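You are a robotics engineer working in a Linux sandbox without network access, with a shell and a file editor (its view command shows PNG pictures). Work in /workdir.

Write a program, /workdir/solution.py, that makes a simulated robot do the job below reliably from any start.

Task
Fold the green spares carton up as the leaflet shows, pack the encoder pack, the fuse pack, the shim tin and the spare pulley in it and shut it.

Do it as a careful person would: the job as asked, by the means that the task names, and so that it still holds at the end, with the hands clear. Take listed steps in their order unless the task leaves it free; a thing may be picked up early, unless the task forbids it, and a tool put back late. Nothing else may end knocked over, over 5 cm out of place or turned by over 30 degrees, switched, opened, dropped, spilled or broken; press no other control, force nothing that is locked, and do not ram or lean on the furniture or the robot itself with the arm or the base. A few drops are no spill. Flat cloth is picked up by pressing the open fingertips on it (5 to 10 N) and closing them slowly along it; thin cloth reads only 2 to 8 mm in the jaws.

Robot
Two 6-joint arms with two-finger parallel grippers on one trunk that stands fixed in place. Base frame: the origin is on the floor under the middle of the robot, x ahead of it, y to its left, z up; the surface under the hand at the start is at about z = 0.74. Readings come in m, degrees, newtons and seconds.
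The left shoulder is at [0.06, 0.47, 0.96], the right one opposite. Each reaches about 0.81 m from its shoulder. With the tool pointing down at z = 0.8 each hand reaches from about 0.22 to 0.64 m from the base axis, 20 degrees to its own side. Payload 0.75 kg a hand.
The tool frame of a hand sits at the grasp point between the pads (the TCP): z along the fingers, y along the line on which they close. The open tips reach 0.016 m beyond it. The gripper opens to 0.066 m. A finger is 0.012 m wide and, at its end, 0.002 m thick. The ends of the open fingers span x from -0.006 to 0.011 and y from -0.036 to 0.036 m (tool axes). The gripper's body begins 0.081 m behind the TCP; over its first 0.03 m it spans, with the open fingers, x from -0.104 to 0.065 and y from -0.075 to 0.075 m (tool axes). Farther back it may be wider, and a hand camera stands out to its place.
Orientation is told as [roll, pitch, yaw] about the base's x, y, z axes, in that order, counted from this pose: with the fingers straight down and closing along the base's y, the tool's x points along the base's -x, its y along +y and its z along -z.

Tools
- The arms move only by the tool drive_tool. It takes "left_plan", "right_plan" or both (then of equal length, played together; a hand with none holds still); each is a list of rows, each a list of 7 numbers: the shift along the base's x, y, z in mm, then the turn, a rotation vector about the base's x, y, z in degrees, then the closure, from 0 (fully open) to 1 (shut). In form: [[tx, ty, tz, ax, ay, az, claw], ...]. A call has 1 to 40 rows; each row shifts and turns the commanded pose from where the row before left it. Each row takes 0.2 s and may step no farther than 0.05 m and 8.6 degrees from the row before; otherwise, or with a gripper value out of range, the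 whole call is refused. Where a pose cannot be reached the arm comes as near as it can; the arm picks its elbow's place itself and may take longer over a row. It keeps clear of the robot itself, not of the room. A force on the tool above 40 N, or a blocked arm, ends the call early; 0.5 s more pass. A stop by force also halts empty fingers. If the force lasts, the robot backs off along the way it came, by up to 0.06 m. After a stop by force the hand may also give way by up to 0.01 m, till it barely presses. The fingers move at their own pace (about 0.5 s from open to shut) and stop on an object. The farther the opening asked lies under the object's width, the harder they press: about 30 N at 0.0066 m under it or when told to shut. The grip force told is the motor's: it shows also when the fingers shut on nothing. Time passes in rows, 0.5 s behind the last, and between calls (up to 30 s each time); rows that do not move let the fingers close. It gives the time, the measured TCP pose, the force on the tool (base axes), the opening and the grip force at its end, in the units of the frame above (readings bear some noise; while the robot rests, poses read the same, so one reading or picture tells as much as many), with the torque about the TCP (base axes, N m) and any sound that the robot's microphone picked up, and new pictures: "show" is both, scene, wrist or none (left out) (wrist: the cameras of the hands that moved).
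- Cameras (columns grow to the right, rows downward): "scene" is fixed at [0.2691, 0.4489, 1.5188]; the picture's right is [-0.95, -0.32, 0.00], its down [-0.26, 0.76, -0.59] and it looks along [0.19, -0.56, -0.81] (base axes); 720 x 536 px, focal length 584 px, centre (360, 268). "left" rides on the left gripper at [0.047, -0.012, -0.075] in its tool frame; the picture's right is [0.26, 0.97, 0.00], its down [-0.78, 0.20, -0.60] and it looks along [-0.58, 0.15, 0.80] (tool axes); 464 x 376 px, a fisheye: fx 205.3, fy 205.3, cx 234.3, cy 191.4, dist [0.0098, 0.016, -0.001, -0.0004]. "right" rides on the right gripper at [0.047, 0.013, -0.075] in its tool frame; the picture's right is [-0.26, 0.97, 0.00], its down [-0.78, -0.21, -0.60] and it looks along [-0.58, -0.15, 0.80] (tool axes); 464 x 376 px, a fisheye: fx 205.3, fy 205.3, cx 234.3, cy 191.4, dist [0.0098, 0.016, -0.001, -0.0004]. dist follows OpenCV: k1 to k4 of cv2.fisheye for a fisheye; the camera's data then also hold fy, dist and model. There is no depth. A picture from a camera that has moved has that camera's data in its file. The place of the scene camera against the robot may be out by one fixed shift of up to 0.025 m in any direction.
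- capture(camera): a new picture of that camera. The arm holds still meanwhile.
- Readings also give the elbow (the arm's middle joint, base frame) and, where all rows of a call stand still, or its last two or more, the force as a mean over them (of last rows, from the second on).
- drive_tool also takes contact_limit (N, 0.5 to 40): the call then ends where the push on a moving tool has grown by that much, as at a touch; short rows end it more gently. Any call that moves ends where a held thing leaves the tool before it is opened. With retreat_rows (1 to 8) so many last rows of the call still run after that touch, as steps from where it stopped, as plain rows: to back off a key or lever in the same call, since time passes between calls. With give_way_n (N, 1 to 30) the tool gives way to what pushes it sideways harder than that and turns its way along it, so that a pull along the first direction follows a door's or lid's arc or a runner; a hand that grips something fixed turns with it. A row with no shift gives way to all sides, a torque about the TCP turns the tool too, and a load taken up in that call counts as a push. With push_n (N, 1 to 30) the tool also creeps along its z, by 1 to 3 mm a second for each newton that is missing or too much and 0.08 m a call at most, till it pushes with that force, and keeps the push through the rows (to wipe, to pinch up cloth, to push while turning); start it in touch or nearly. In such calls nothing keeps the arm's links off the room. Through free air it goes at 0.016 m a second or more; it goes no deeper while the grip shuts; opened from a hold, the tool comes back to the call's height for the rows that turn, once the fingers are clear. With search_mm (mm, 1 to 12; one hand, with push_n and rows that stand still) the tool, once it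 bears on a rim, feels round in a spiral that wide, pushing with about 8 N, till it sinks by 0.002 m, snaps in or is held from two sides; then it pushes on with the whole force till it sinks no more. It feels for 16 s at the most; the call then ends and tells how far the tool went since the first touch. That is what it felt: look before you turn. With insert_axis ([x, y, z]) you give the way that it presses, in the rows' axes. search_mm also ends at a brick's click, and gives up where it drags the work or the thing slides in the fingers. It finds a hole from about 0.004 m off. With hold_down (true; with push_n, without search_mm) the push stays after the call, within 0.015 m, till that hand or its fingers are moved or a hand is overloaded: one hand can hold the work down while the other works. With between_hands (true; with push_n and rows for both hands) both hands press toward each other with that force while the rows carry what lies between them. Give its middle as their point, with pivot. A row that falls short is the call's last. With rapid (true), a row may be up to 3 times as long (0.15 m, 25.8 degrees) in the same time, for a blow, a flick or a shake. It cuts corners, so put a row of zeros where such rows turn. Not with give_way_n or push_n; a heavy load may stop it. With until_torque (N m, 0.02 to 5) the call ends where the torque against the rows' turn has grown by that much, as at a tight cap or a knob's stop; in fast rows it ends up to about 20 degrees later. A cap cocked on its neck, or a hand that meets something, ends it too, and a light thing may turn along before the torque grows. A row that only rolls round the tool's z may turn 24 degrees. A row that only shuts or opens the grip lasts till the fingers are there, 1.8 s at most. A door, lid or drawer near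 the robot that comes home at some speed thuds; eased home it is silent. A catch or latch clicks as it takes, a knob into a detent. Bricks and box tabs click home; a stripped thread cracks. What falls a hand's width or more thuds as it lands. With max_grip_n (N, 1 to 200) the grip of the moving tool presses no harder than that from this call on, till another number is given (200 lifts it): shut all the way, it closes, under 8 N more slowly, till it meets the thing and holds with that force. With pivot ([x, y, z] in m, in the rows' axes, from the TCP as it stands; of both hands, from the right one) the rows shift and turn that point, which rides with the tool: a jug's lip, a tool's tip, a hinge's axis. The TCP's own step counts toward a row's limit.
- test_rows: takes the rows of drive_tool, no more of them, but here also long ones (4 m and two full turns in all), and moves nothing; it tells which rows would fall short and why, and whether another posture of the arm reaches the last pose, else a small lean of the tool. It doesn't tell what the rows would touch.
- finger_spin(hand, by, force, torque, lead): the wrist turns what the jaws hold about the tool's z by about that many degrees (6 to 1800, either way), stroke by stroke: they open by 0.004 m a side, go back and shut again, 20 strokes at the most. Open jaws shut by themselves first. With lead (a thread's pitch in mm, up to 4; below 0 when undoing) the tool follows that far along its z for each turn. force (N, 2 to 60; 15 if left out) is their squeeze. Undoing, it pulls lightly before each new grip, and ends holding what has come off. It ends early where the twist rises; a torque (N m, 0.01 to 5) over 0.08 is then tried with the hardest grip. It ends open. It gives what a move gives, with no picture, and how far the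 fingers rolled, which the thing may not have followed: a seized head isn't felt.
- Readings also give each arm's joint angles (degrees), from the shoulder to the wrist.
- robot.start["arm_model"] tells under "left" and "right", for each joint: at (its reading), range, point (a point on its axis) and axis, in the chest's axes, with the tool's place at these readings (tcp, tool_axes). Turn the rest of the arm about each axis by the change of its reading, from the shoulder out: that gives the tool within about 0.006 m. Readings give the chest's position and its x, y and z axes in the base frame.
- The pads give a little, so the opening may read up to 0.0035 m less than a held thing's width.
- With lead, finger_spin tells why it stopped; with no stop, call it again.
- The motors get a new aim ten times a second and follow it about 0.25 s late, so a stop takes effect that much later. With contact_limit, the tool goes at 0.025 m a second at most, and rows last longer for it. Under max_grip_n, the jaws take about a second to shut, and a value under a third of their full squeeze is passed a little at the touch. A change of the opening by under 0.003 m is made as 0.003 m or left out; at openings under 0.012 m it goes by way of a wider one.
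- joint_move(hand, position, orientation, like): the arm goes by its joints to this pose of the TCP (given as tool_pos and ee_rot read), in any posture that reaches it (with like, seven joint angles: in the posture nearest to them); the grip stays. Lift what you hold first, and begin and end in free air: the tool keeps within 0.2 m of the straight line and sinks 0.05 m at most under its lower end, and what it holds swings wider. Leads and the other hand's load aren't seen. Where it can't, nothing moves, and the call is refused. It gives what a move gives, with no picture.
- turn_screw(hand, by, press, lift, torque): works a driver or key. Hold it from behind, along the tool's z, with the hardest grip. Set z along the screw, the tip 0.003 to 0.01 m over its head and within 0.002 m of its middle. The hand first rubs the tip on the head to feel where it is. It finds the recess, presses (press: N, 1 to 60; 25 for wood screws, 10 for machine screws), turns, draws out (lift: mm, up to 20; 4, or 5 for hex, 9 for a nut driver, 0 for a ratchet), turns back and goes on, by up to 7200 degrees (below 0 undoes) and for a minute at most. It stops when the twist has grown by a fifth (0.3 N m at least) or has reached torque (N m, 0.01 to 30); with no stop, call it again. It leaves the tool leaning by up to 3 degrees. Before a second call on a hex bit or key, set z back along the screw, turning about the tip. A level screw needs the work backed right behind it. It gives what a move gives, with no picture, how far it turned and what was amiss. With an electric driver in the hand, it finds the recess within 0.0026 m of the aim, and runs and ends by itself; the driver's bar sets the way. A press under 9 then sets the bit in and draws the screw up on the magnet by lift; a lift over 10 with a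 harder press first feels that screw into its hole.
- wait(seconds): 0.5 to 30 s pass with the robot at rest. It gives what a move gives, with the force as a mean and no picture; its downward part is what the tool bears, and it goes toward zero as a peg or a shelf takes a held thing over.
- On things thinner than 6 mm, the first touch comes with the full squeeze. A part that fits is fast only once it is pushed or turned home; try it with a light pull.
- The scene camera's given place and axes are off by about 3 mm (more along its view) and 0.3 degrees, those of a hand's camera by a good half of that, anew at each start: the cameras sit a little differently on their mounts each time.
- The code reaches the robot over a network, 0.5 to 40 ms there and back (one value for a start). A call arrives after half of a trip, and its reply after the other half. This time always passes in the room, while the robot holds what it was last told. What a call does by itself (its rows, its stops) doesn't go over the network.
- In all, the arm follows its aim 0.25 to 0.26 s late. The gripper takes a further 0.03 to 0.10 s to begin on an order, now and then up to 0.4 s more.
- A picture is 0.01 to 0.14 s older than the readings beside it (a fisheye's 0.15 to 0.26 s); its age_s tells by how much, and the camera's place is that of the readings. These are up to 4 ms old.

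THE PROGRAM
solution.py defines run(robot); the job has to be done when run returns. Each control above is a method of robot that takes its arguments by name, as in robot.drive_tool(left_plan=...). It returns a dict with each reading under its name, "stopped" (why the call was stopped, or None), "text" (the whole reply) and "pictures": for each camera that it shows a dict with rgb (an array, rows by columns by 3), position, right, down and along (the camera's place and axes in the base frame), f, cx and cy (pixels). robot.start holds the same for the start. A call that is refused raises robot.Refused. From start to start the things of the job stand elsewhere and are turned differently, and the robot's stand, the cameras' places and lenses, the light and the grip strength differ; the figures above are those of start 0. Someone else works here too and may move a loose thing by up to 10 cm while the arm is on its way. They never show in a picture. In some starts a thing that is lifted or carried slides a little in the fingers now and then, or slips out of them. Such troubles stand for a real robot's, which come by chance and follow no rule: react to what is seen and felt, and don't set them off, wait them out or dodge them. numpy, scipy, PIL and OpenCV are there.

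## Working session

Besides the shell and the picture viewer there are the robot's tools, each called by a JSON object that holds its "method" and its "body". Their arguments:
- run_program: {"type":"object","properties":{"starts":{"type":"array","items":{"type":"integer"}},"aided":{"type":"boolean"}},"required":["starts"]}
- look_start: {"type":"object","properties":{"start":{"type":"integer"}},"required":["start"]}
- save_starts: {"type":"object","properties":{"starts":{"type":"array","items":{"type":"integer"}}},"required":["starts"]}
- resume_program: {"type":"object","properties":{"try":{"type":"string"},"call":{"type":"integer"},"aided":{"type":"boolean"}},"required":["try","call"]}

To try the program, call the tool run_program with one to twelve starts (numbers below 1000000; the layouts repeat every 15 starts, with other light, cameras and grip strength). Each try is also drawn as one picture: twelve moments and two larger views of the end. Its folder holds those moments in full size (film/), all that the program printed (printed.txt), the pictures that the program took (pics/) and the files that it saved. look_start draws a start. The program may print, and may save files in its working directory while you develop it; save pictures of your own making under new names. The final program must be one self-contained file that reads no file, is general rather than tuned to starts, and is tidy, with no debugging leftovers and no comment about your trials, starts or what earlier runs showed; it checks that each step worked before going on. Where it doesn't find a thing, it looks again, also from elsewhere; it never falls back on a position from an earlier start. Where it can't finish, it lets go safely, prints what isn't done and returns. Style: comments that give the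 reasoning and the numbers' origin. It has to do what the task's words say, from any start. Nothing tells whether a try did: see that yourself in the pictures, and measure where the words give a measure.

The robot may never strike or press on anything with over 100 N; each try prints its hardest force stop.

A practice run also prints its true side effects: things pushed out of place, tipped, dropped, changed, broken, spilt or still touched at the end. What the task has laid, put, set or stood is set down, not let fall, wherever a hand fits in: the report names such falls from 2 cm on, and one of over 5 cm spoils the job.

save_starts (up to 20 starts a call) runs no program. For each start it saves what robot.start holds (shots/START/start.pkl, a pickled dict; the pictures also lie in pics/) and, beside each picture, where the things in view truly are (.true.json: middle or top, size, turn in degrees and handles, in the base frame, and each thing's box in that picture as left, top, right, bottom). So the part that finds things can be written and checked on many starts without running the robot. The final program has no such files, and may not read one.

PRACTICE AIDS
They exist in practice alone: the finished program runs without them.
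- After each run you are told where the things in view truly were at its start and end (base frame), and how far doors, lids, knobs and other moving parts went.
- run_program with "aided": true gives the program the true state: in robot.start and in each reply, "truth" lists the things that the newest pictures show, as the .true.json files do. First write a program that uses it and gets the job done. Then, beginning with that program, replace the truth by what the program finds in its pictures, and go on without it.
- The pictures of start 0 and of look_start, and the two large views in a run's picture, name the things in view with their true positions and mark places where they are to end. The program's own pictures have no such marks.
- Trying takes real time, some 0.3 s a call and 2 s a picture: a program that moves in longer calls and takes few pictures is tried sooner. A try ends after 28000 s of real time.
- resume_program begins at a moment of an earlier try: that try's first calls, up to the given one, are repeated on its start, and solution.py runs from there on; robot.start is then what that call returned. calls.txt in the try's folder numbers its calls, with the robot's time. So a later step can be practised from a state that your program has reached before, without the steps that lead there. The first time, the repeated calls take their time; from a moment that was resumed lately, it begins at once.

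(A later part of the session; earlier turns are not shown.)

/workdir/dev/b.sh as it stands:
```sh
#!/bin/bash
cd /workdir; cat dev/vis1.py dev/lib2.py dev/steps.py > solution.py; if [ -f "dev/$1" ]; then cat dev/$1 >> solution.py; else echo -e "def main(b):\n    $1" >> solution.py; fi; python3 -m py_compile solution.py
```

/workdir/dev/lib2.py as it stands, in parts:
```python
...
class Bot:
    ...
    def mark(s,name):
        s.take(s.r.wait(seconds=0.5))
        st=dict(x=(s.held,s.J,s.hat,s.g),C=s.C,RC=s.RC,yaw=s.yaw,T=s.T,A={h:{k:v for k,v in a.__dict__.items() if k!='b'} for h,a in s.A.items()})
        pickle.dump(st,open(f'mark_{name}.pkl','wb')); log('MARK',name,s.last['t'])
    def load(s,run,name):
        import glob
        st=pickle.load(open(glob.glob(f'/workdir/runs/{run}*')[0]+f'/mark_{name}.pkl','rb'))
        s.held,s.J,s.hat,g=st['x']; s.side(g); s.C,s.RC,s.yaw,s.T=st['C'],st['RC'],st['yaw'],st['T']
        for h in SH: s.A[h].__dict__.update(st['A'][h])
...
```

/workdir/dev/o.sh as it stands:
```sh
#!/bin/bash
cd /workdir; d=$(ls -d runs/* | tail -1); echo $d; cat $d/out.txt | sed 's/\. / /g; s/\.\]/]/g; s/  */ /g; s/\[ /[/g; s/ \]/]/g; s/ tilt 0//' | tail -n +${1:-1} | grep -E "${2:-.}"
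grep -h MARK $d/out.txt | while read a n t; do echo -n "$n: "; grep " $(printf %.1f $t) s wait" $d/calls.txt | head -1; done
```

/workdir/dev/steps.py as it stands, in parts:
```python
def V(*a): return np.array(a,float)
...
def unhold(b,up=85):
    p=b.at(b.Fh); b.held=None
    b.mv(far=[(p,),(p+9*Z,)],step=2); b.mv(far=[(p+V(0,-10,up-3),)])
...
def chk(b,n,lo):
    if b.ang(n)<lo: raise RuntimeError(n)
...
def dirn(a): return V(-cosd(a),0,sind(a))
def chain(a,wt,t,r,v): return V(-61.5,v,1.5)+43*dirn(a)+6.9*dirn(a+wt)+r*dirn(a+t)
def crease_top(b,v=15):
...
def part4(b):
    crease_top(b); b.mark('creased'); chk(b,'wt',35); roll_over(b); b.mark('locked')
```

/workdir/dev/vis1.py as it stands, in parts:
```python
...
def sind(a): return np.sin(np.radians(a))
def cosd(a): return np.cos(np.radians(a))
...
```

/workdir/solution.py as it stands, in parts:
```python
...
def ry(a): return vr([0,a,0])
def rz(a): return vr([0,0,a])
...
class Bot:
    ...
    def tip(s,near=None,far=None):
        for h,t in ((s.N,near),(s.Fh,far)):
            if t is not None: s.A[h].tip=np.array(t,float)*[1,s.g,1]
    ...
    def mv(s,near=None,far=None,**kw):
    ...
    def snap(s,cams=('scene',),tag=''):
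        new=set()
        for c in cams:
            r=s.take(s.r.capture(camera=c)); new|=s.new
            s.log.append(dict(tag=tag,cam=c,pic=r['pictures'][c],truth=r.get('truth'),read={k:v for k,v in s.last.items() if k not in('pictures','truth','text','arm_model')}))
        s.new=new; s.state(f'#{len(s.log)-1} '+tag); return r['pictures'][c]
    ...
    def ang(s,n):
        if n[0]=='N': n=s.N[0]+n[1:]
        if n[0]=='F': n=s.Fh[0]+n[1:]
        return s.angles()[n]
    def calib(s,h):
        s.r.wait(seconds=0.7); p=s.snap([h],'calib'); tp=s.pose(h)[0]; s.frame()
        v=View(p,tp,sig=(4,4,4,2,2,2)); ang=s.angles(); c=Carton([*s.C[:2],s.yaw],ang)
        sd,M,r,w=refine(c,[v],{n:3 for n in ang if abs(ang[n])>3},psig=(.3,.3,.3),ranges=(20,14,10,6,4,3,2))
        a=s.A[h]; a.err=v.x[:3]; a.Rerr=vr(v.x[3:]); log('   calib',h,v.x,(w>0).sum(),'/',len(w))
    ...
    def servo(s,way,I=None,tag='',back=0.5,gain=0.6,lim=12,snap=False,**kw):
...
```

View /workdir/start0/pics/000_scene.png

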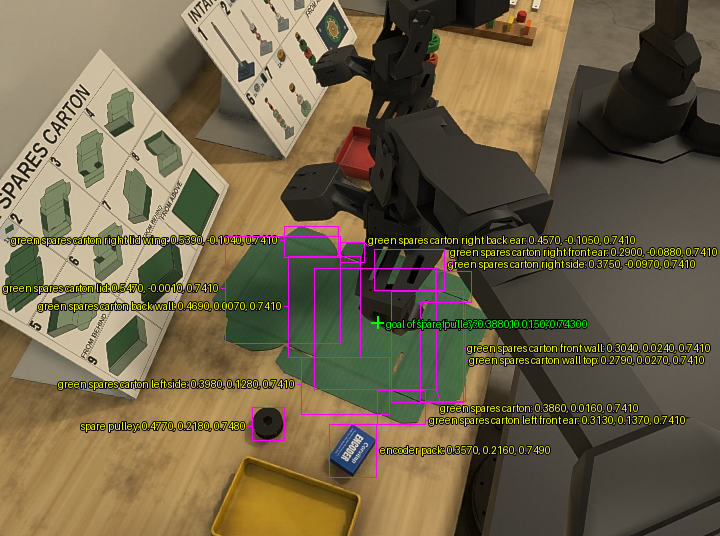

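```bash
cd /workdir; cat dev/mont.py; cat runs/028*/out.txt | sed 's/\. / /g; s/\.\]/]/g; s/  */ /g; s/\[ /[/g; s/ \]/]/g; s/ tilt 0//' | grep -E ">>|FAIL" | tail -22; ls runs/028*; python3 -c "
import json
d=json.load(open('shots/13/'+[f for f in __import__('os').listdir('shots/13') if 'true' in f][0])) if any('true' in f for f in __import__('os').listdir('shots/13')) else None
print(d)"; ls shots/13 shots/13/*
```

```text
import sys,pickle,cv2,numpy as np,glob
# usage: mont.py run idx,idx,... [cols] [width] [gain]
run=sorted(glob.glob(f'/workdir/runs/{sys.argv[1]}*'))[-1]
L=pickle.load(open(run+'/log.pkl','rb'))
a=sys.argv[2]
idx=[i for i,e in enumerate(L) if a=='all' or e['cam']==a] if not a[0].isdigit() else [int(x) for x in a.split(',')]
cols=int(sys.argv[3]) if len(sys.argv)>3 else 3
W=int(sys.argv[4]) if len(sys.argv)>4 else 464
g=float(sys.argv[5]) if len(sys.argv)>5 else 0.7
ims=[]
for i in idx:
    e=L[i]; im=e['pic']['rgb']; im=(255*(im/255.)**g).astype('u1')
    if e['cam']=='scene' and e.get('crop',True) and e.get('truth'):
        c=[t for t in e['truth'] if t['name']=='green spares carton']
        if c:
            p=e['pic']; d=np.array(c[0]['centre'])+[0.03,0,0.03]-p['position']; z=d@p['along']
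            x=d@p['right']/z*p['f']+p['cx']; y=d@p['down']/z*p['f']+p['cy']; h=0.23/z*p['f']
            im=cv2.warpAffine(im,np.array([[W/2/h,0,W/2-x*W/2/h],[0,W/2/h,W*.405-y*W/2/h]]),(W,int(W*.81)),flags=cv2.INTER_CUBIC)
    im=cv2.resize(im,(W,int(W*.81)),interpolation=cv2.INTER_CUBIC)
    cv2.putText(im,f"{i} {e['tag']}",(4,16),0,0.55,(255,0,0),2); ims.append(im)
while len(ims)%cols: ims.append(0*ims[0])
cv2.imwrite('/tmp/m.png',np.vstack([np.hstack(ims[i:i+cols]) for i in range(0,len(ims),cols)])[:,:,::-1])
 >> #0 calib c [0 0 2] 0 lfe=81 ls=78 rfe=81 rs=78 rbe=-1
 >> #1 calib c [0 0 2] 0 lfe=81 ls=78 rfe=81 rs=78 rbe=-1
 >> #2 lift c [-1 0 23] 1 tilt 7 lfe=81 ls=78 rfe=81 rs=72 bw=2 rbe=-1
 >> #3 free c [-2 -2 8] 0 tilt 2 lfe=81 ls=78 rfe=81 rs=78 bw=1 rbe=-1
 >> #4 calib c [-1.1 -3 8] 0 tilt 2 lfe=81 ls=78 lbe=-1 rfe=81 rs=78 bw=1 rbe=-1
 >> #5 up c [0 0 2] 1 lfe=82 ls=78 fw=62 wt=4 iw=3 rfe=81 rs=78 rbe=-1
 >> #6 fw c [1 -0 1] 1 lfe=91 ls=77 fw=91 wt=4 iw=3 rfe=91 rs=77 rbe=-1
 >> #8 back c [1 -0 1] 1 lfe=81 ls=77 fw=52 wt=1 iw=2 rfe=81 rs=77 rbe=-1
 >> #9 calib c [-0 -2 2] 1 lfe=81 fw=52 wt=1 iw=1 rfe=81 rs=77 rbe=-1 rlw=0
 >> #10 calib c [0 0 2] 0 lfe=81 fw=52 wt=1 iw=1 rfe=81 rs=77 rbe=-1 rlw=0
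 >> #11 over c [-1 1 1] -1 lfe=129 ls=71 fw=100 wt=21 iw=12 rfe=138 rs=74 rbe=-1
 >> #12 over c [0.9 -3 1] 1 lfe=136 ls=72 fw=101 wt=53 iw=13 rfe=137 rs=72 rbe=-1
FAIL stopped in row 2 (left hand): the force on the tool passed its limit at 54 N (the readings are from after the stop); the commanded pose is now the measured one
D.pkl
calls.txt
film
film.png
log.pkl
mark_front.pkl
out.txt
pics
printed.txt
solution.py
None
shots/13/start.pkl

shots/13:
pics
start.pkl

shots/13/pics:
000_left.json
000_left.png
000_left.true.json
000_right.json
000_right.png
000_right.true.json
000_scene.json
000_scene.png
000_scene.true.json
```

```bash
cd /workdir; sed -n '/^def crease_top/,/^def part3/p' runs/029*/solution.py; cat runs/029*/out.txt | sed 's/\. / /g; s/\.\]/]/g; s/  */ /g; s/\[ /[/g; s/ \]/]/g; s/ tilt 0//' | cut -c1-200; grep -n "" runs/029*/calls.txt | tail -42 | cut -c1-60 | head -24
```

```text
def crease_top(b,v=15):
    N=b.N; R=rz(90); b.tip(near=(1,0,16)); a0=b.ang('fw'); top=chain(a0,0,0,41,v)
    b.mv(near=[(top+V(50,0,70),R,.3)],free=True); b.calib(N); b.mv(near=[(top+V(5,0,25),),(top+V(5,0,-14),)],free=True)
    b.mv(near=[(chain(a,0,0,41,v)+V(20,0,-16),R,.3,-3*dirn(a-90)) for a in (65,75)],step=12,tag='lean')
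    b.mv(near=[(chain(78,0,0,11,v)+V(-1,0,0),R,.5),(None,R,1),3],step=12,tag='fork'); b.snap([N],'fork')
    def way(a,L,F): t=90+L-a; return (chain(a,.4*t,t,11,v),ry(L+min(8,t/3))@R,1,F*dirn(a-90))
    b.mv(near=[way(*x) for x in ((65,0,3),(50,0,6),(35,5,7),(20,12,8),(8,20,8),(3,25,8))],step=10,tag='crease'); b.snap([N],'crease'); b.r.wait(seconds=9)
    b.mv(near=[way(*x) for x in ((10,20,4),(25,15,0),(40,15,-2))],step=10,tag='up')
    p=way(40,15,0)[0]; b.mv(near=[(p,None,1/3),3,(p+60*dirn(105),)],tag='open'); b.snap([N],'open')
def roll_over(b,v=15):
    N=b.N; R=rz(90); b.tip(near=(1,0,16)); a0,w0,t0=b.ang('fw'),b.ang('wt'),b.ang('wt')+b.ang('iw')
    def over(a,t,w,F,off=0):
        wt=w0+(90-w0)*min(1,(t-t0)/(150-t0)); n=dirn(a+t-90); s=a+t-90
        return (chain(a,wt,t,31,v)+(1.5+off)*n-V(w/2+2*(s<90)+max(0,23-s)*.2,0,0),R,1-w/66,-F*n)
    p=over(a0,t0,44,0,10)[0]; b.mv(near=[(p+V(30,0,50),R,1/3)],free=True); b.calib(N); b.mv(near=[(p+35*Z,),(p,)],free=True)
    K=[(a0+(87-a0)*k,t0+(100-t0)*k,44,2+7*k) for k in np.linspace(0,1,8)]
    b.mv(near=[over(*k) for k in K[:4]],step=10,tag='lean'); b.snap([N],'over')
    I=b.servo([over(*k) for k in K[4:6]],tag='over'); b.snap([N],'over')
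    I=b.servo([over(*k) for k in K[6:]],I,tag='over'); b.snap([N],'over')
    I=b.servo([over(88,t,w,F) for t,w,F in ((112,42,9),(125,38,8),(140,32,6))],I,tag='over'); b.snap([N],'over')
    b.mv(near=[over(90,160,22,2),2],tag='over'); b.snap([N],'over')
    p=over(90,180,10,0)[0]; b.mv(near=[(p,R,1),4],tag='shut'); b.snap([N],'shut')
    b.mv(near=[(p,R,.55),3,(p+70*Z,)],tag='open'); b.snap([N,'scene'],'open')
def part3(b):
 >> #0 calib c [-0.1 -3 2] 1 lfe=81 fw=52 wt=1 iw=1 rfe=81 rs=77 rbe=-1 rlw=0
 calib right [-0.6 -0.7 -3.5 -1.5 2.9 -0] 147 / 159
[254.1] hold R p[65.2 -25.8 5.5] e[0.2 -0.8 -0.1] F[1 2 10] w66
 >> #1 calib c [1 1 2] 0 lfe=81 wt=1 iw=1 lbe=-1 rfe=81 rs=77 rbe=-1 rlw=0
 calib left [1 2.1 -0.7 1 -1.4 0.4] 195 / 199
[262.7] lean L p[-56.6 19.8 73.9] e[8.5 4.8 0.6] F[-8 11 1] w46
[264.8] fork L p[-77.1 15.1 58.7] e[-2 0.1 -2.4] F[3 -7 0] w2
 >> #2 fork c [-1 0 2] 0 lfe=84 fw=71 wt=8 iw=10 rfe=84 rs=76 rbe=-1 rlw=0
!! near crease {'hands': 4}
[267.7] crease L p[-107.4 15.2 13] e[-2.9 0.2 -5.8] F[-8 8 7] w2
 >> #3 crease c [-1 1 1] -1 lfe=81 wt=10 iw=112 rfe=81 rs=76 rbe=-1 rlw=0
[278.8] up L p[-99 15.8 41.1] e[-4.6 0.8 -5] F[-8 8 0] w2
[280.8] open L p[-76.9 15 100.4] e[1.9 -0 -3.6] F[-7 10 -2] w44
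 >> #4 open c [-1 1 2] -1 lfe=81 fw=24 wt=1 iw=67 rfe=81 rs=76 rbe=-1 rlw=0
MARK creased 281.9
 >> #5 calib c [-1 1 2] -1 lfe=81 fw=24 wt=1 iw=67 rfe=81 rs=76 rbe=-1 rlw=0
 calib left [0.4 1.6 0.2 0.9 -1.3 -0.4] 30 / 32
[287.9] lean L p[-86.5 20.9 62.6] e[8.8 5.9 -2.3] F[-7 10 1] w43
 >> #6 over c [0 0 2] 0 lfe=81 fw=59 wt=4 iw=87 rfe=81 rs=76 rbe=-1 rlw=0
[288.7] over0 I[0 0 0] L p[-76.8 21.7 59.8] e[6.3 6.7 -4] F[-8 11 2] w43 R p[64.2 -27 5.6] e[-0.8 -2 0.1] F[-0 -3 15] w66
[289.5] over1 I[-0 -1 1] L p[-67.8 21.1 57] e[4 6.1 -3.5] F[-9 14 4] w43 R p[64.3 -26.9 5.6] e[-0.7 -1.9 0.1] F[0 -3 14] w66
 >> #7 over c [0 0 1] 0 lfe=92 ls=76 fw=73 wt=5 iw=94 rfe=91 rs=76 rbe=-1
[290.4] over0 I[-0 -3 2] L p[-59.1 19.9 53.5] e[2.6 4.9 -1.5] F[-6 14 7] w44 R p[64.4 -26.7 5.8] e[-0.6 -1.7 0.3] F[-1 -4 12] w66
[291.1] over1 I[0 -5 1] L p[-50 16.5 48.1] e[1.1 1.5 0.1] F[-6 17 10] w44 R p[64.5 -26.1 6] e[-0.5 -1.1 0.5] F[-7 -7 12] w65
 >> #8 over c [0 0 1] 0 lfe=120 ls=84 fw=92 wt=5 iw=94 rfe=119 rs=84 rbe=-1
[291.9] over0 I[0 -6 1] L p[-48.8 13.5 47.4] e[0.6 -1.5 7.3] F[-6 19 20] w43 R p[65.1 -25.7 6.1] e[0.1 -0.7 0.6] F[-8 -9 11] w66
[293.2] over1 I[2 -8 -3] L p[-46.5 9.5 46.5] e[2.7 -5.5 14.3] F[4 4 26] w38 R p[66.6 -25.2 6] e[1.6 -0.2 0.5] F[-0 -4 10] w66
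[294.0] over2 I[2 -8 -9] L p[-44.9 9.5 46.5] e[5.5 -5.5 22.5] F[-2 15 36] w35 R p[66.6 -25.1 5.7] e[1.6 -0.1 0.2] F[-2 -4 11] w66
 >> #9 over c [-0.1 -4 1] 2 lfe=120 ls=85 fw=92 wt=8 iw=94 rfe=118 rs=85 rbe=-1
[294.8] over L p[-47.8 7.5 45.8] e[0 0 0] F[1 -4 -0] w36 stopped in row 2 (left hand): the force on the tool passed its limit at 46 N (the readings are from after the 
 >> #10 over c [-0.1 -4 2] 2 lfe=89 ls=81 fw=87 wt=6 iw=102 rfe=89 rs=82 rbe=-1
[296.6] shut L p[-49.3 4.7 46.5] e[8.8 -10.3 33] F[-3 6 32] w13
 >> #11 shut c [6.9 -5.1 1] 2 lfe=90 ls=83 fw=91 wt=6 iw=119 rfe=90 rs=83 rbe=-1
[298.4] open L p[-49.3 4 47.1] e[8.8 -11 -36.4] F[3 -5 2] w30 left hand out of reach, approached as far as the arm can: row 1 (row 1: the arm can't take that pose from this
 >> #13 open c [6.9 -5.1 1] 2 lfe=89 ls=82 fw=87 wt=5 iw=107 rfe=89 rs=83 rbe=-1
MARK locked 299.5
146:146 251.1 s capture
147:147 252.0 s drive_tool
148:148 253.1 s drive_tool
149:149 254.1 s drive_tool
150:150 258.2 s drive_tool
151:151 259.4 s wait
152:152 259.4 s capture
153:153 261.1 s drive_tool
154:154 262.7 s drive_tool
155:155 264.8 s drive_tool
156:156 264.8 s capture
157:157 267.7 s drive_tool
158:158 267.7 s capture
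159:159 277.2 s wait
160:160 278.8 s drive_tool
161:161 280.8 s drive_tool
162:162 280.8 s capture
163:163 281.9 s wait
164:164 283.2 s drive_tool
165:165 284.4 s wait
166:166 284.5 s capture
167:167 285.9 s drive_tool
168:168 287.9 s drive_tool
169:169 287.9 s capture
```

```bash
cd /workdir; sed -n '/^def part3/,$p' runs/029*/solution.py
python3 - <<'E'
import re
s=open('dev/steps.py').read()
i=s.index('def crease_top'); j=s.index('def part3')
new='''def crease_top(b,v=22):
    N=b.N; R=rz(90); b.tip(near=(1,0,16)); a0=b.ang('fw'); top=chain(a0,0,0,41,v)
    b.mv(near=[(top+V(50,0,70),R,.3)],free=True); b.calib(N); b.mv(near=[(top+V(5,0,25),),(top+V(5,0,-14),)],free=True)
    b.mv(near=[(chain(a,0,0,41,v)+V(20,0,-16),R,.3,-3*dirn(a-90)) for a in (65,75)],step=12,tag='lean')
    b.mv(near=[(chain(78,0,0,11,v)+V(-1,0,0),R,.5),(None,R,1),3],step=12,tag='fork'); b.snap([N],'fork')
    def way(a,L,F): t=90+L-a; return (chain(a,8,t,11,v),ry(L+min(3,t/3))@R,1,F*dirn(a-90))
    b.mv(near=[way(*x) for x in ((65,0,3),(50,3,6),(40,12,7),(33,20,8))],step=10,tag='crease')
    b.servo([way(28,25,8)]*2,tag='crease'); b.snap([N],'crease'); b.r.wait(seconds=9)
    b.mv(near=[way(*x) for x in ((35,20,4),(45,12,0))],step=10,tag='up')
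    p=way(45,12,0)[0]; b.mv(near=[(p,None,1/3),3,(p+60*dirn(102),)],tag='open'); b.snap([N],'open')
def roll_over(b,v=15):
    N=b.N; R=rz(90); b.tip(near=(1,0,16)); a0,w0,t0=b.ang('fw'),b.ang('wt'),b.ang('wt')+b.ang('iw')
    def over(a,t,F,T=0,wt=6,w=44,off=0,r=31):
        n=dirn(a+t-90); s=a+t-90
        return (chain(a,wt,t,r,v)+(1.5+off)*n-V(w/2+2*(s<90)+max(0,23-s)*.2,0,0),R,1-w/66,-F*n+T*dirn(a+t))
    p=over(a0,t0,0,off=10)[0]; b.mv(near=[(p+V(30,0,50),R,1/3)],free=True); b.calib(N); b.mv(near=[(p+35*Z,),(p,)],free=True)
    K=[(a0+(84-a0)*k,t0+20*k,5*k,1.2*k) for k in np.linspace(0,1,6)]
    b.mv(near=[over(*k) for k in K[:3]],step=10,tag='lean')
    I=b.servo([over(*k) for k in K[3:]],tag='over'); b.snap([N],'over')
    I=b.servo([over(84,t,F,T) for t,F,T in ((80,9,0),(90,11,0),(100,11,1))],I,tag='over'); b.snap([N],'over')
    I=b.servo([over(85,t,F,T,wt,w) for t,F,T,wt,w in ((112,11,4,8,38),(125,9,6,15,32))],I,tag='over'); b.snap([N],'over')
    I=b.servo([over(86,t,F,T,wt,w) for t,F,T,wt,w in ((138,6,6,25,28),(150,3,5,45,24))],I,tag='over'); b.snap([N],'over')
    chk(b,'iw',100); p=V(-58,v,14); b.mv(near=[(p+V(3,0,4),R,1-18/66,(2,0,-2)),2],tag='over'); b.snap([N],'over')
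    b.mv(near=[(p,R,1,(3,0,0)),4],tag='shut',max_grip_n=20); b.snap([N],'shut')
    b.mv(near=[(p,R,.55),3,(p+70*Z,)],tag='open'); b.snap([N,'scene'],'open')
'''
s=s[:i]+new+s[j:]
s=s.replace("chk(b,'wt',35)","chk(b,'iw',35)")
open('dev/steps.py','w').write(s)
E
dev/b.sh "b.load('028','front'); unhold(b,50); hold(b,65,-30,f=15); part4(b)"
```

```text
def part3(b):
    b.side(1); front_up(b); b.mark('front'); chk(b,'fw',45); part4(b)
def part4(b):
    unhold(b,40); hold(b,65,-25,f=15); crease_top(b); b.mark('creased'); chk(b,'iw',15); roll_over(b); b.mark('locked')
def main(b):
    b.load('028','front'); part4(b)
```

{"method": "resume_program", "body": {"try": "028_start13", "call": 140, "aided": true}}

```text
start 13: the program ran to its end; ended at 305 s after 52 calls; force stops 0; side effects: kit box back is still touched; picture: runs/031_start13/film.png
truly, at the start (base frame, m): green spares carton middle [0.401, -0.005, 0.741], turned -90.0 degrees; encoder pack middle [0.282, 0.165, 0.749], turned -58.0 degrees; green spares carton inside top [0.403, -0.005, 0.743], turned -90.0 degrees; fuse pack middle [0.343, -0.231, 0.749], turned -85.0 degrees; shim tin middle [0.512, -0.162, 0.749], turned 178.0 degrees; spare pulley middle [0.508, 0.212, 0.748], turned -80.0 degrees; green spares carton left front ear middle [0.315, 0.108, 0.741], turned to -0.0 degrees (shut 90.0, open 0.0); green spares carton left side middle [0.4, 0.109, 0.741], turned to 0.0 degrees (shut 90.0, open 0.0); green spares carton front wall middle [0.318, -0.005, 0.741], turned to -0.0 degrees (shut 90.0, open 0.0); green spares carton wall top middle [0.293, -0.005, 0.741], turned to -0.0 degrees (shut 90.0, open 0.0); green spares carton inner wall middle [0.269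, -0.005, 0.741], turned to 0.0 degrees (shut 90.0, open 0.0); green spares carton left back ear middle [0.483, 0.109, 0.741], turned to 0.0 degrees (shut 90.0, open 0.0); green spares carton right front ear middle [0.316, -0.118, 0.741], turned to -0.0 degrees (shut 90.0, open 0.0); green spares carton right side middle [0.402, -0.118, 0.741], turned to 0.0 degrees (shut 90.0, open 0.0); yellow tray middle [0.405, 0.32, 0.752], turned -180.0 degrees; green spares carton back wall middle [0.484, -0.004, 0.741], turned to -0.0 degrees (shut 90.0, open 0.0)
truly, at the end (base frame, m): green spares carton middle [0.393, -0.006, 0.742], turned -89.0 degrees; encoder pack middle [0.282, 0.165, 0.749], turned -58.0 degrees; green spares carton inside top [0.395, -0.005, 0.743], turned -89.0 degrees; fuse pack middle [0.343, -0.231, 0.749], turned -85.0 degrees; shim tin middle [0.512, -0.162, 0.749], turned 178.0 degrees; spare pulley middle [0.508, 0.212, 0.748], turned -80.0 degrees; green spares carton inner wall middle [0.315, -0.007, 0.798], turned to 70.6 degrees (shut 90.0, open 0.0); green spares carton back wall middle [0.476, -0.004, 0.741], turned to -0.0 degrees (shut 90.0, open 0.0); green spares carton right back ear middle [0.478, -0.099, 0.763], turned to -0.9 degrees (shut 90.0, open 0.0); green spares carton wall top middle [0.303, -0.008, 0.778], turned to 6.8 degrees (shut 90.0, open 0.0); green spares carton front wall middle [0.318, -0.007, 0.759], turned to 51.8 degrees (shut 90.0, open 0.0); green spares carton right side middle [0.395, -0.1, 0.763], turned to 81.0 degrees (shut 90.0, open 0.0); green spares carton left front ear middle [0.329, 0.062, 0.767], turned to 81.1 degrees (shut 90.0, open 0.0); green spares carton right front ear middle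 [0.332, -0.075, 0.767], turned to 81.1 degrees (shut 90.0, open 0.0); green spares carton lid middle [0.554, -0.002, 0.742], turned to 0.4 degrees (shut 90.0, open 0.0); green spares carton right lid wing middle [0.559, -0.105, 0.742], turned to 0.5 degrees (shut 90.0, open 0.0)
truly, parts that move: green spares carton left front ear turns from 90 (shut) to 0 (open) degrees: -0 at the start, -0 to 92.7 on the way, 81.1 at the end; green spares carton left side turns from 90 (shut) to 0 (open) degrees: 0 at the start, 0 to 84.7 on the way, 84.7 at the end; green spares carton front wall turns from 90 (shut) to 0 (open) degrees: -0 at the start, -0 to 91.1 on the way, 51.8 at the end; green spares carton wall top turns from 90 (shut) to 0 (open) degrees: -0 at the start, -0 to 20.1 on the way, 6.8 at the end; green spares carton inner wall turns from 90 (shut) to 0 (open) degrees: 0 at the start, 0 to 120.9 on the way, 70.6 at the end; green spares carton left back ear turns from 90 (shut) to 0 (open) degrees: 0 at the start, -1.4 to 0 on the way, -1.4 at the end; green spares carton right front ear turns from 90 (shut) to 0 (open) degrees: -0 at the start, -0 to 92.7 on the way, 81.1 at the end; green spares carton right side turns from 90 (shut) to 0 (open) degrees: 0 at the start, 0 to 84.7 on the way, 81 at the end
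```

```bash
cd /workdir; dev/o.sh | cut -c1-190
```

```text
runs/031_start13
 >> #0 calib c [-0 -2 2] 1 lfe=81 fw=52 wt=1 iw=1 rfe=81 rs=77 rbe=-1 rlw=0
 calib right [-1.2 -0.7 -3.5 -1.3 2.9 -0.1] 133 / 144
[254.1] hold R p[65.9 -31.3 5.4] e[0.9 -1.3 -0.1] F[9 5 9] w66
 >> #1 calib c [0 0 2] 0 lfe=81 wt=1 iw=1 lbe=-1 rfe=81 rs=77 rbe=-1 rlw=0
 calib left [0.5 2.3 -0.5 1 -1.4 0.4] 189 / 191
[262.8] lean L p[-57.7 26.2 74] e[7.3 4.2 0.7] F[-8 13 1] w46
[265.2] fork L p[-77 21.6 61.6] e[-1.8 -0.4 0.5] F[1 -3 3] w2
 >> #2 fork c [0 0 2] 0 lfe=84 fw=72 wt=8 iw=9 rfe=84 rs=76 rbe=-1 rlw=0
[267.2] crease L p[-103.7 21.4 34.6] e[-4.7 -0.6 -5.2] F[-3 9 3] w2
[268.3] crease0 I[0 0 0] L p[-104.6 22.3 29.2] e[-4.2 0.3 -6.5] F[-6 12 4] w2 R p[64 -31.8 5.6] e[-1 -1.8 0] F[-0 2 11] w66
[269.0] crease1 I[0 1 3] L p[-103.6 22.2 31.7] e[-3.2 0.2 -4] F[-5 8 3] w2 R p[64 -31.9 5.7] e[-1 -1.9 0.1] F[2 4 10] w66
 >> #3 crease c [-1 1 2] -1 lfe=81 fw=19 wt=8 iw=90 rfe=81 rs=76 rbe=-1 rlw=0
[279.7] up L p[-99.3 21.6 44.2] e[-5.5 -0.4 -4] F[6 -13 0] w2
[281.9] open L p[-81.8 22.6 100.5] e[-0.5 0.6 -6.4] F[0 -0 -4] w44
 >> #4 open c [-1 0 2] -1 lfe=81 fw=36 wt=1 iw=53 rfe=81 rs=76 rbe=-1 rlw=0
MARK creased 282.9
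 >> #5 calib c [-1 0 2] -1 lfe=81 fw=36 wt=1 iw=53 rfe=81 rs=76 rbe=-1 rlw=0
 calib left [0.3 1.3 0.3 1.1 -1.3 -0.2] 37 / 39
[288.4] lean L p[-95.1 17.8 71.6] e[5.6 2.8 0.4] F[-7 11 1] w43
[289.1] over0 I[0 0 0] L p[-79.2 19.2 71.3] e[7.9 4.2 -0.2] F[-7 11 1] w43 R p[65.8 -30.7 5.5] e[0.8 -0.7 -0] F[9 4 9] w66
[289.9] over1 I[-1 -0 0] L p[-69.6 19 67.3] e[4.4 4 -1.8] F[-7 12 1] w43 R p[65.8 -30.8 5.5] e[0.8 -0.8 -0] F[9 6 9] w66
[290.6] over2 I[-1 -1 1] L p[-58.8 18.9 61.2] e[3.1 3.9 -3.2] F[-8 12 2] w43 R p[65.9 -30.8 5.5] e[0.9 -0.8 -0] F[10 6 8] w66
 >> #6 over c [0 0 2] 0 lfe=89 ls=76 fw=88 wt=6 iw=75 rfe=89 rs=76 rbe=-1
[291.4] over0 I[-2 -2 2] L p[-57.6 18.7 57.1] e[3 3.7 -4.1] F[-4 8 6] w43 R p[65.9 -30.9 5.5] e[0.9 -0.9 -0] F[8 5 9] w66
[292.1] over1 I[-2 -2 3] L p[-56.9 17 55.2] e[2.4 2 -0.7] F[-0 5 10] w43 R p[65.9 -31 5.4] e[0.9 -1 -0.1] F[9 5 10] w66
[292.9] over2 I[-2 -2 4] L p[-54.8 17.2 52.8] e[2.2 2.2 2.3] F[-3 11 14] w44 R p[65.9 -31.1 5.4] e[0.9 -1.1 -0.1] F[1 1 8] w66
 >> #7 over c [0 0 1] 0 lfe=93 ls=77 fw=91 wt=6 iw=88 rfe=93 rs=77 rbe=-1
[294.1] over0 I[-2 -4 2] L p[-51.6 16.5 48] e[2.2 1.5 4.4] F[-7 16 18] w37 R p[66 -31.2 5.3] e[1 -1.2 -0.2] F[9 5 8] w66
[294.9] over1 I[-1 -6 -1] L p[-49.1 14.7 43.3] e[3.3 -0.3 6.4] F[-5 13 21] w32 R p[65.9 -31.2 5.3] e[0.9 -1.2 -0.2] F[7 2 8] w66
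 >> #8 over c [-0 -1 1] 1 lfe=91 ls=80 fw=91 wt=11 iw=101 rfe=91 rs=80 rbe=-1
[296.2] over0 I[-0 -7 -5] L p[-48.4 14 39.6] e[4.3 -1 9.2] F[1 6 26] w29 R p[65.6 -31.4 5.4] e[0.6 -1.4 -0.1] F[1 -2 7] w66
[297.6] over1 I[1 -8 -9] L p[-49.3 13.5 35.7] e[4.1 -1.5 11] F[-2 11 28] w27 R p[65.6 -31.2 5.4] e[0.6 -1.2 -0.1] F[3 -0 9] w66
 >> #9 over c [-0 -1 1] 1 lfe=91 ls=82 fw=91 wt=16 iw=111 rfe=91 rs=82 rbe=-1
[299.2] over L p[-50.9 13.4 34.8] e[4.1 -1.6 16.8] F[-2 1 24] w23
 >> #10 over c [-0 -1 1] 1 lfe=91 ls=83 fw=91 wt=16 iw=117 rfe=91 rs=83 rbe=-1
[301.4] shut L p[-52.3 12.8 32.9] e[5.7 -2.2 18.9] F[-6 5 23] w20
 >> #11 shut c [-0 -1 1] 1 lfe=91 ls=85 fw=91 wt=20 iw=121 rfe=91 rs=85 rbe=-1
[303.9] open L p[-58.7 16 81] e[-0.7 1 -3] F[4 -7 -3] w30
 >> #13 open c [-7.9 6.1 2] 0 lfe=81 fw=52 wt=7 iw=71 rfe=81 rs=81 rbe=-1 rlw=0
MARK locked 305.0
creased: 165 282.9 s wait
locked: 192 305.0 s wait
```

```bash
cd /workdir; python3 dev/mont.py 031 6,7,8,9,10,11 3 464 0.6
```

```text
(no output)
```

View /tmp/m.png

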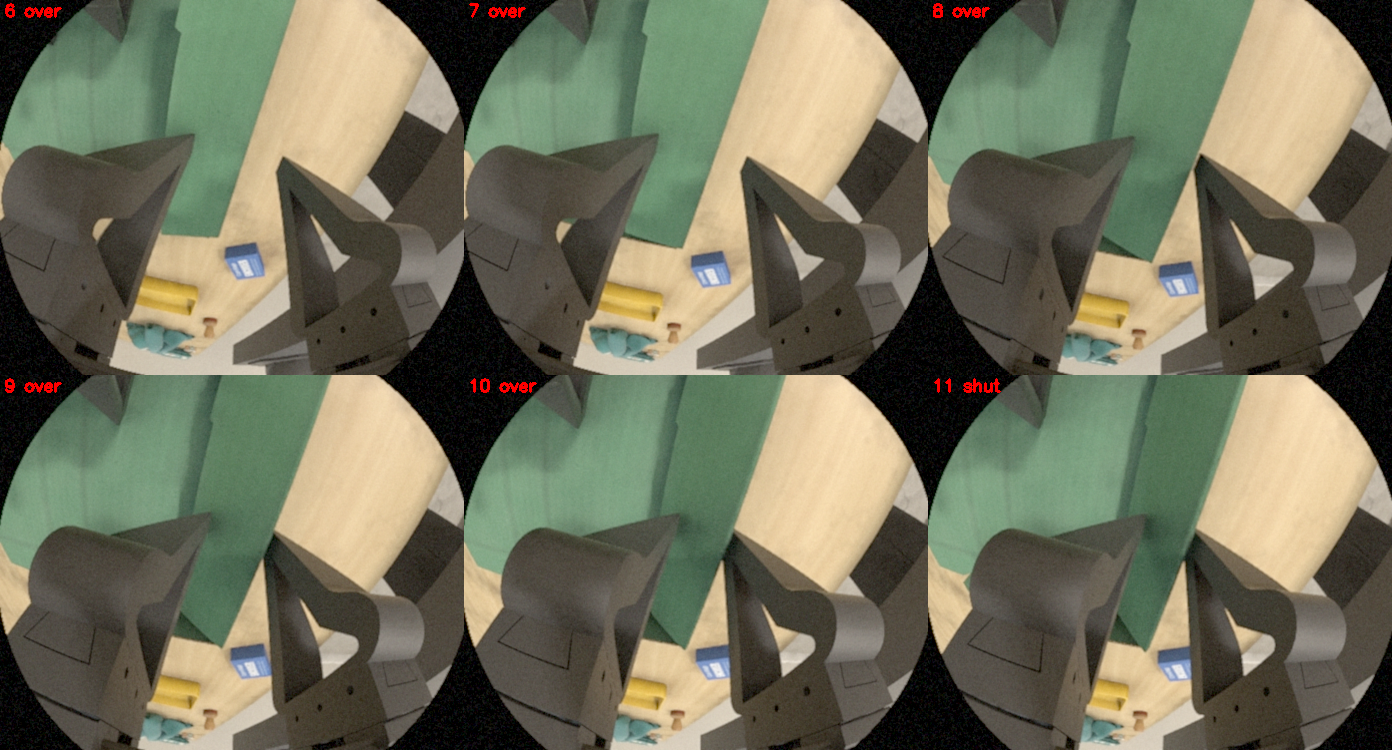

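```bash
cd /workdir; python3 - <<'E'
s=open('dev/steps.py').read()
i=s.index('def roll_over'); j=s.index('def part3')
new='''def roll_over(b,v=15):
    N=b.N; R=rz(90); b.tip(near=(1,0,16)); a0,w0,t0=b.ang('fw'),b.ang('wt'),b.ang('wt')+b.ang('iw')
    def over(a,t,F,T=0,wt=6,w=48,off=0,r=34):
        n=dirn(a+t-90); s=a+t-90
        return (chain(a,wt,t,r,v)+(1.5+off)*n-V(w/2+2*(s<90)+max(0,23-s)*.2,0,0),R,1-w/66,-F*n+T*dirn(a+t))
    p=over(a0,t0,0,off=10)[0]; b.mv(near=[(p+V(30,0,50),R,1/3)],free=True); b.calib(N); b.mv(near=[(p+35*Z,),(p,)],free=True)
    K=[(a0+(78-a0)*k,t0+22*k,5*k,.5*k) for k in np.linspace(0,1,6)]
    b.mv(near=[over(*k) for k in K[:3]],step=10,tag='lean')
    I=b.servo([over(*k) for k in K[3:]],tag='over'); b.snap([N],'over')
    I=b.servo([over(79,t,F,T) for t,F,T in ((88,9,-1),(100,10,0),(112,10,1))],I,tag='over'); b.snap([N],'over')
    I=b.servo([over(80,t,F,T,wt,w) for t,F,T,wt,w in ((122,10,3,8,44),(132,10,4,10,40))],I,tag='over'); b.snap([N],'over')
    I=b.servo([over(a,t,F,T,wt,w) for a,t,F,T,wt,w in ((82,142,8,5,15,34),(84,150,5,5,25,28))],I,tag='over'); b.snap([N],'over')
    chk(b,'iw',100); p=V(-58,v,14); b.mv(near=[(p+V(3,0,4),R,1-18/66,(2,0,-2)),2],tag='over'); b.snap([N],'over')
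    b.mv(near=[(p,R,1,(3,0,0)),4],tag='shut',max_grip_n=20); b.snap([N],'shut')
    b.mv(near=[(p,R,1,(3,0,0)),4],tag='shut',max_grip_n=200); b.snap([N],'shut')
    b.mv(near=[(p,R,.55),3,(p+70*Z,)],tag='open'); b.snap([N,'scene'],'open')
'''
s=s[:i]+new+s[j:]
open('dev/steps.py','w').write(s)
E
dev/b.sh "b.load('031','creased'); roll_over(b); b.mark('locked')"
```

```text
(no output)
```

{"method": "resume_program", "body": {"try": "031_start13", "call": 165, "aided": true}}

```text
start 13: the program ran to its end; ended at 296 s after 17 calls; force stops 1, the hardest at 40 N; side effects: kit box inner is still touched; kit box back is still touched; picture: runs/032_start13/film.png
truly, at the start (base frame, m): green spares carton middle [0.401, -0.005, 0.741], turned -90.0 degrees; encoder pack middle [0.282, 0.165, 0.749], turned -58.0 degrees; green spares carton inside top [0.403, -0.005, 0.743], turned -90.0 degrees; fuse pack middle [0.343, -0.231, 0.749], turned -85.0 degrees; shim tin middle [0.512, -0.162, 0.749], turned 178.0 degrees; spare pulley middle [0.508, 0.212, 0.748], turned -80.0 degrees; green spares carton left front ear middle [0.315, 0.108, 0.741], turned to -0.0 degrees (shut 90.0, open 0.0); green spares carton left side middle [0.4, 0.109, 0.741], turned to 0.0 degrees (shut 90.0, open 0.0); green spares carton front wall middle [0.318, -0.005, 0.741], turned to -0.0 degrees (shut 90.0, open 0.0); green spares carton wall top middle [0.293, -0.005, 0.741], turned to -0.0 degrees (shut 90.0, open 0.0); green spares carton inner wall middle [0.269, -0.005, 0.741], turned to 0.0 degrees (shut 90.0, open 0.0); green spares carton left back ear middle [0.483, 0.109, 0.741], turned to 0.0 degrees (shut 90.0, open 0.0); green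 spares carton right front ear middle [0.316, -0.118, 0.741], turned to -0.0 degrees (shut 90.0, open 0.0); green spares carton right side middle [0.402, -0.118, 0.741], turned to 0.0 degrees (shut 90.0, open 0.0); yellow tray middle [0.405, 0.32, 0.752], turned -180.0 degrees; green spares carton back wall middle [0.484, -0.004, 0.741], turned to -0.0 degrees (shut 90.0, open 0.0)
truly, at the end (base frame, m): green spares carton middle [0.401, -0.013, 0.741], turned -88.0 degrees; encoder pack middle [0.282, 0.165, 0.749], turned -58.0 degrees; green spares carton inside top [0.403, -0.013, 0.743], turned -88.0 degrees; fuse pack middle [0.343, -0.231, 0.749], turned -85.0 degrees; shim tin middle [0.512, -0.162, 0.749], turned 178.0 degrees; spare pulley middle [0.508, 0.212, 0.748], turned -80.0 degrees; green spares carton inner wall middle [0.363, -0.014, 0.786], turned to 92.4 degrees (shut 90.0, open 0.0); green spares carton wall top middle [0.341, -0.015, 0.788], turned to 10.0 degrees (shut 90.0, open 0.0); green spares carton front wall middle [0.34, -0.015, 0.763], turned to 91.8 degrees (shut 90.0, open 0.0); green spares carton back wall middle [0.484, -0.011, 0.741], turned to -0.0 degrees (shut 90.0, open 0.0); green spares carton right back ear middle [0.486, -0.106, 0.763], turned to -1.0 degrees (shut 90.0, open 0.0); green spares carton left front ear middle [0.346, 0.054, 0.767], turned to 101.4 degrees (shut 90.0, open 0.0); green spares carton right side middle [0.404, -0.108, 0.763], turned to 81.0 degrees (shut 90.0, open 0.0); green spares carton right front ear middle [0.35, -0.083, 0.767], turned to 100.1 degrees (shut 90.0, open 0.0); green spares carton left side middle [0.398, 0.082, 0.763], turned to 81.4 degrees (shut 90.0, open 0.0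); green spares carton lid middle [0.562, -0.008, 0.742], turned to 0.0 degrees (shut 90.0, open 0.0)
truly, parts that move: green spares carton left front ear turns from 90 (shut) to 0 (open) degrees: -0 at the start, -0 to 102.9 on the way, 101.4 at the end; green spares carton left side turns from 90 (shut) to 0 (open) degrees: 0 at the start, 0 to 81.4 on the way, 81.4 at the end; green spares carton front wall turns from 90 (shut) to 0 (open) degrees: -0 at the start, -0 to 92.5 on the way, 91.8 at the end; green spares carton wall top turns from 90 (shut) to 0 (open) degrees: -0 at the start, -0 to 11.2 on the way, 10 at the end; green spares carton inner wall turns from 90 (shut) to 0 (open) degrees: 0 at the start, 0 to 92.4 on the way, 92.4 at the end; green spares carton left back ear turns from 90 (shut) to 0 (open) degrees: 0 at the start, -1.4 to 0 on the way, -1.4 at the end; green spares carton right front ear turns from 90 (shut) to 0 (open) degrees: -0 at the start, -0 to 101.6 on the way, 100.1 at the end; green spares carton right side turns from 90 (shut) to 0 (open) degrees: 0 at the start, 0 to 81 on the way, 81 at the end
```

```bash
cd /workdir; dev/o.sh | sed 's/ R p.*//' | cut -c1-190
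```

```text
runs/032_start13
 >> #0 calib c [-1 0 2] -1 lfe=81 fw=36 wt=1 iw=53 lbe=-1 rfe=81 rs=76 rbe=-1 rlw=0
 calib left [0.1 1.5 0.3 1.1 -1.3 -0.3] 37 / 40
[288.4] lean L p[-99.5 17.5 73.8] e[4.5 2.5 0.8] F[-7 10 1] w47
[289.2] over0 I[0 0 0] L p[-84.4 18.9 72.6] e[6.8 3.9 -0.6] F[-7 10 1] w47
[289.9] over1 I[-1 -1 0] L p[-75.6 19 69.2] e[3.2 4 -1.9] F[-8 10 1] w47
[290.7] over2 I[-1 -2 0] L p[-64.5 18.4 63.7] e[2.9 3.4 -3.1] F[-8 12 2] w47
 >> #1 over c [0 0 2] 0 lfe=87 ls=76 fw=82 wt=5 iw=75 rfe=87 rs=76 rbe=-1 rlw=0
[291.4] over0 I[-1 -2 2] L p[-60.9 18 56.4] e[2.7 3 -3.3] F[-6 13 8] w47
[292.2] over1 I[-2 -2 3] L p[-58.7 18 54.5] e[3.6 3 1.8] F[-4 12 12] w48
[292.9] over2 I[-1 -4 2] L p[-53.9 17.5 50.5] e[6.8 2.5 4.9] F[-2 13 17] w48
 >> #2 over c [0 0 1] 0 lfe=103 ls=79 fw=92 wt=8 iw=88 rfe=101 rs=79 rbe=-1 rlw=0
[293.7] over0 I[-1 -5 -1] L p[-51.5 16.4 49.4] e[7.6 1.4 10] F[-1 11 24] w44
[294.6] over1 I[-1 -8 -7] L p[-49.6 16.1 47.6] e[9.7 1.1 13.6] F[3 9 32] w40
 >> #3 over c [-0 -1 1] 1 lfe=103 ls=80 fw=92 wt=10 iw=90 rfe=101 rs=80 rbe=-1 rlw=0
[295.7] over0 I[0 -8 -9] L p[-46.9 16.2 46.8] e[0 0 0] F[3 -4 3] w34
FAIL stopped in row 1 (left hand): the force on the tool passed its limit at 40 N (the readings are from after the stop); the commanded pose is now the measured one
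```

```bash
cd /workdir
python3 - <<'E'
s=open('dev/steps.py').read()
i=s.index('def crease_top'); j=s.index('def part3')
new='''def pair(A,B,F=(0,0,0),lean=0):
    """fingertips at A and B (tool y from A to B)"""
    y=np.array(B,float)-A; w=np.linalg.norm(y); y/=w; z=ry(lean)@Z; z=z-y*(y@z); z/=np.linalg.norm(z)
    return ((np.array(A,float)+B)/2,np.c_[np.cross(y,z),y,z],1-min(w,66)/66,np.array(F,float))
def hold_side(b,u=15,f=15):
    b.tip(far=(1,0,16)); way=lambda z,out,F=0:pair(V(u,out,z+8),V(u,-43,z),(0,0,-F),lean=12)
    b.mv(far=[way(85,-108.5)],free=True); b.mv(far=[way(50,-108.5)],free=True); b.calib(b.Fh)
    b.mv(far=[way(12,-108.5)],free=True); b.mv(far=[way(3,-108.5,7),1],step=5); z=b.at(b.Fh)[2]-4
    b.mv(far=[way(z,-108.5,f)],step=5,tag='hold'); w=way(z,-91,f); F=w[3]+V(0,1,0)
    b.mv(far=[w[:3]+(F,),2],step=3,tag='side'); b.snap([b.Fh],'side')
    b.held=(w[0],F); b.hat=b.at(b.Fh); b.J=np.zeros(3)
def unhold_side(b):
    p=b.at(b.Fh); b.held=None
    b.mv(far=[(p+V(0,-8,0),None,0),(p+V(0,-8,9),)],step=3); b.mv(far=[(p+V(0,-12,85),),(p+V(0,-70,100),)])
def roll_over(b,v=58):
    N=b.N; b.tip(near=(1,0,16)); a0=b.ang('fw')
    def rise(a,F,off=0):
        A=V(-61.5,v,1.5)+94.7*dirn(a)-V(11+off,0,16); return pair(A,A+V(8,46,-46),F*dirn(a+90))
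    def roll(t,F,out,dz,Fv=0,T=0,du=8):
        n=dirn(t); A=chain(90,min(t,88),t,29,v)+1.5*n-V(5*(t<90)+max(0,20-t)*.25-4*(t>90),0,0)
        return pair(A,V(A[0]+du,out,A[2]-dz),-F*n+T*dirn(90+t)-V(0,Fv,0))
    w=rise(a0,0,8); b.mv(near=[(w[0]+V(0,30,30),)+w[1:]],free=True); b.calib(N); b.mv(near=[w],free=True)
    b.mv(near=[rise(a,4*(a-a0)/(90-a0)) for a in np.linspace(a0,85,4)],step=12,tag='rise')
    I=b.servo([rise(90,5),roll(5,7,104,46),roll(18,8,104,45),roll(30,9,102,44)],tag='roll'); b.snap([N],'roll')
    I=b.servo([roll(35,9,91,42,2),roll(50,9,91,37,2)],I,tag='roll'); b.snap([N],'roll')
    I=b.servo([roll(65,9,91,30,2),roll(80,9,91,22,2,du=3),roll(92,11,91,17,2,du=0)],I,tag='roll'); b.snap([N],'roll')
    I=b.servo([roll(105,12,91,12,2,2,du=0),roll(118,12,91,8,2,4,du=0)],I,tag='roll'); b.snap([N,b.Fh],'roll')
    b.mark('hooked'); pinch(b,I,v)
def pinch(b,I,v):
    N=b.N
    def at(t,yaw,w,F,T,r=29):
        n=dirn(t); A=chain(90,88,t,r,v)+1.5*n+V(2,0,0); return pair(A,A+w*V(-sind(yaw),cosd(yaw),0),-F*n+T*dirn(90+t))
    I=b.servo([at(118,y,w,12,4) for y,w in ((10,50),(30,56),(50,56),(70,56),(90,46))],I*[1,0,1],tag='turn',step=12); b.snap([N],'turn')
    I=b.servo([at(t,90,w,F,T) for t,w,F,T in ((125,34,10,5),(140,27,6,6),(155,19,3,4))],I,tag='pinch'); b.snap([N],'pinch')
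    R=rz(90); p=V(-58,v,14); b.mv(near=[(p+V(1,0,2),R,1-12/66,(2,0,-1)),2],tag='pinch'); b.snap([N],'pinch')
    b.mv(near=[(p,R,1,(3,0,0)),4],tag='shut',max_grip_n=20); b.snap([N],'shut')
    b.mv(near=[(p,R,.55),3,(p+70*Z,)],tag='open'); b.snap([N,'scene'],'open')
'''
s=s[:i]+new+s[j:]
s=s[:s.index('def part4')]+'''def part4(b):
    unhold(b,60); hold_side(b); b.mark('held'); roll_over(b); b.mark('locked')
'''
open('dev/steps.py','w').write(s)
E
dev/b.sh "b.load('028','front'); part4(b)"
```

```text
(no output)
```

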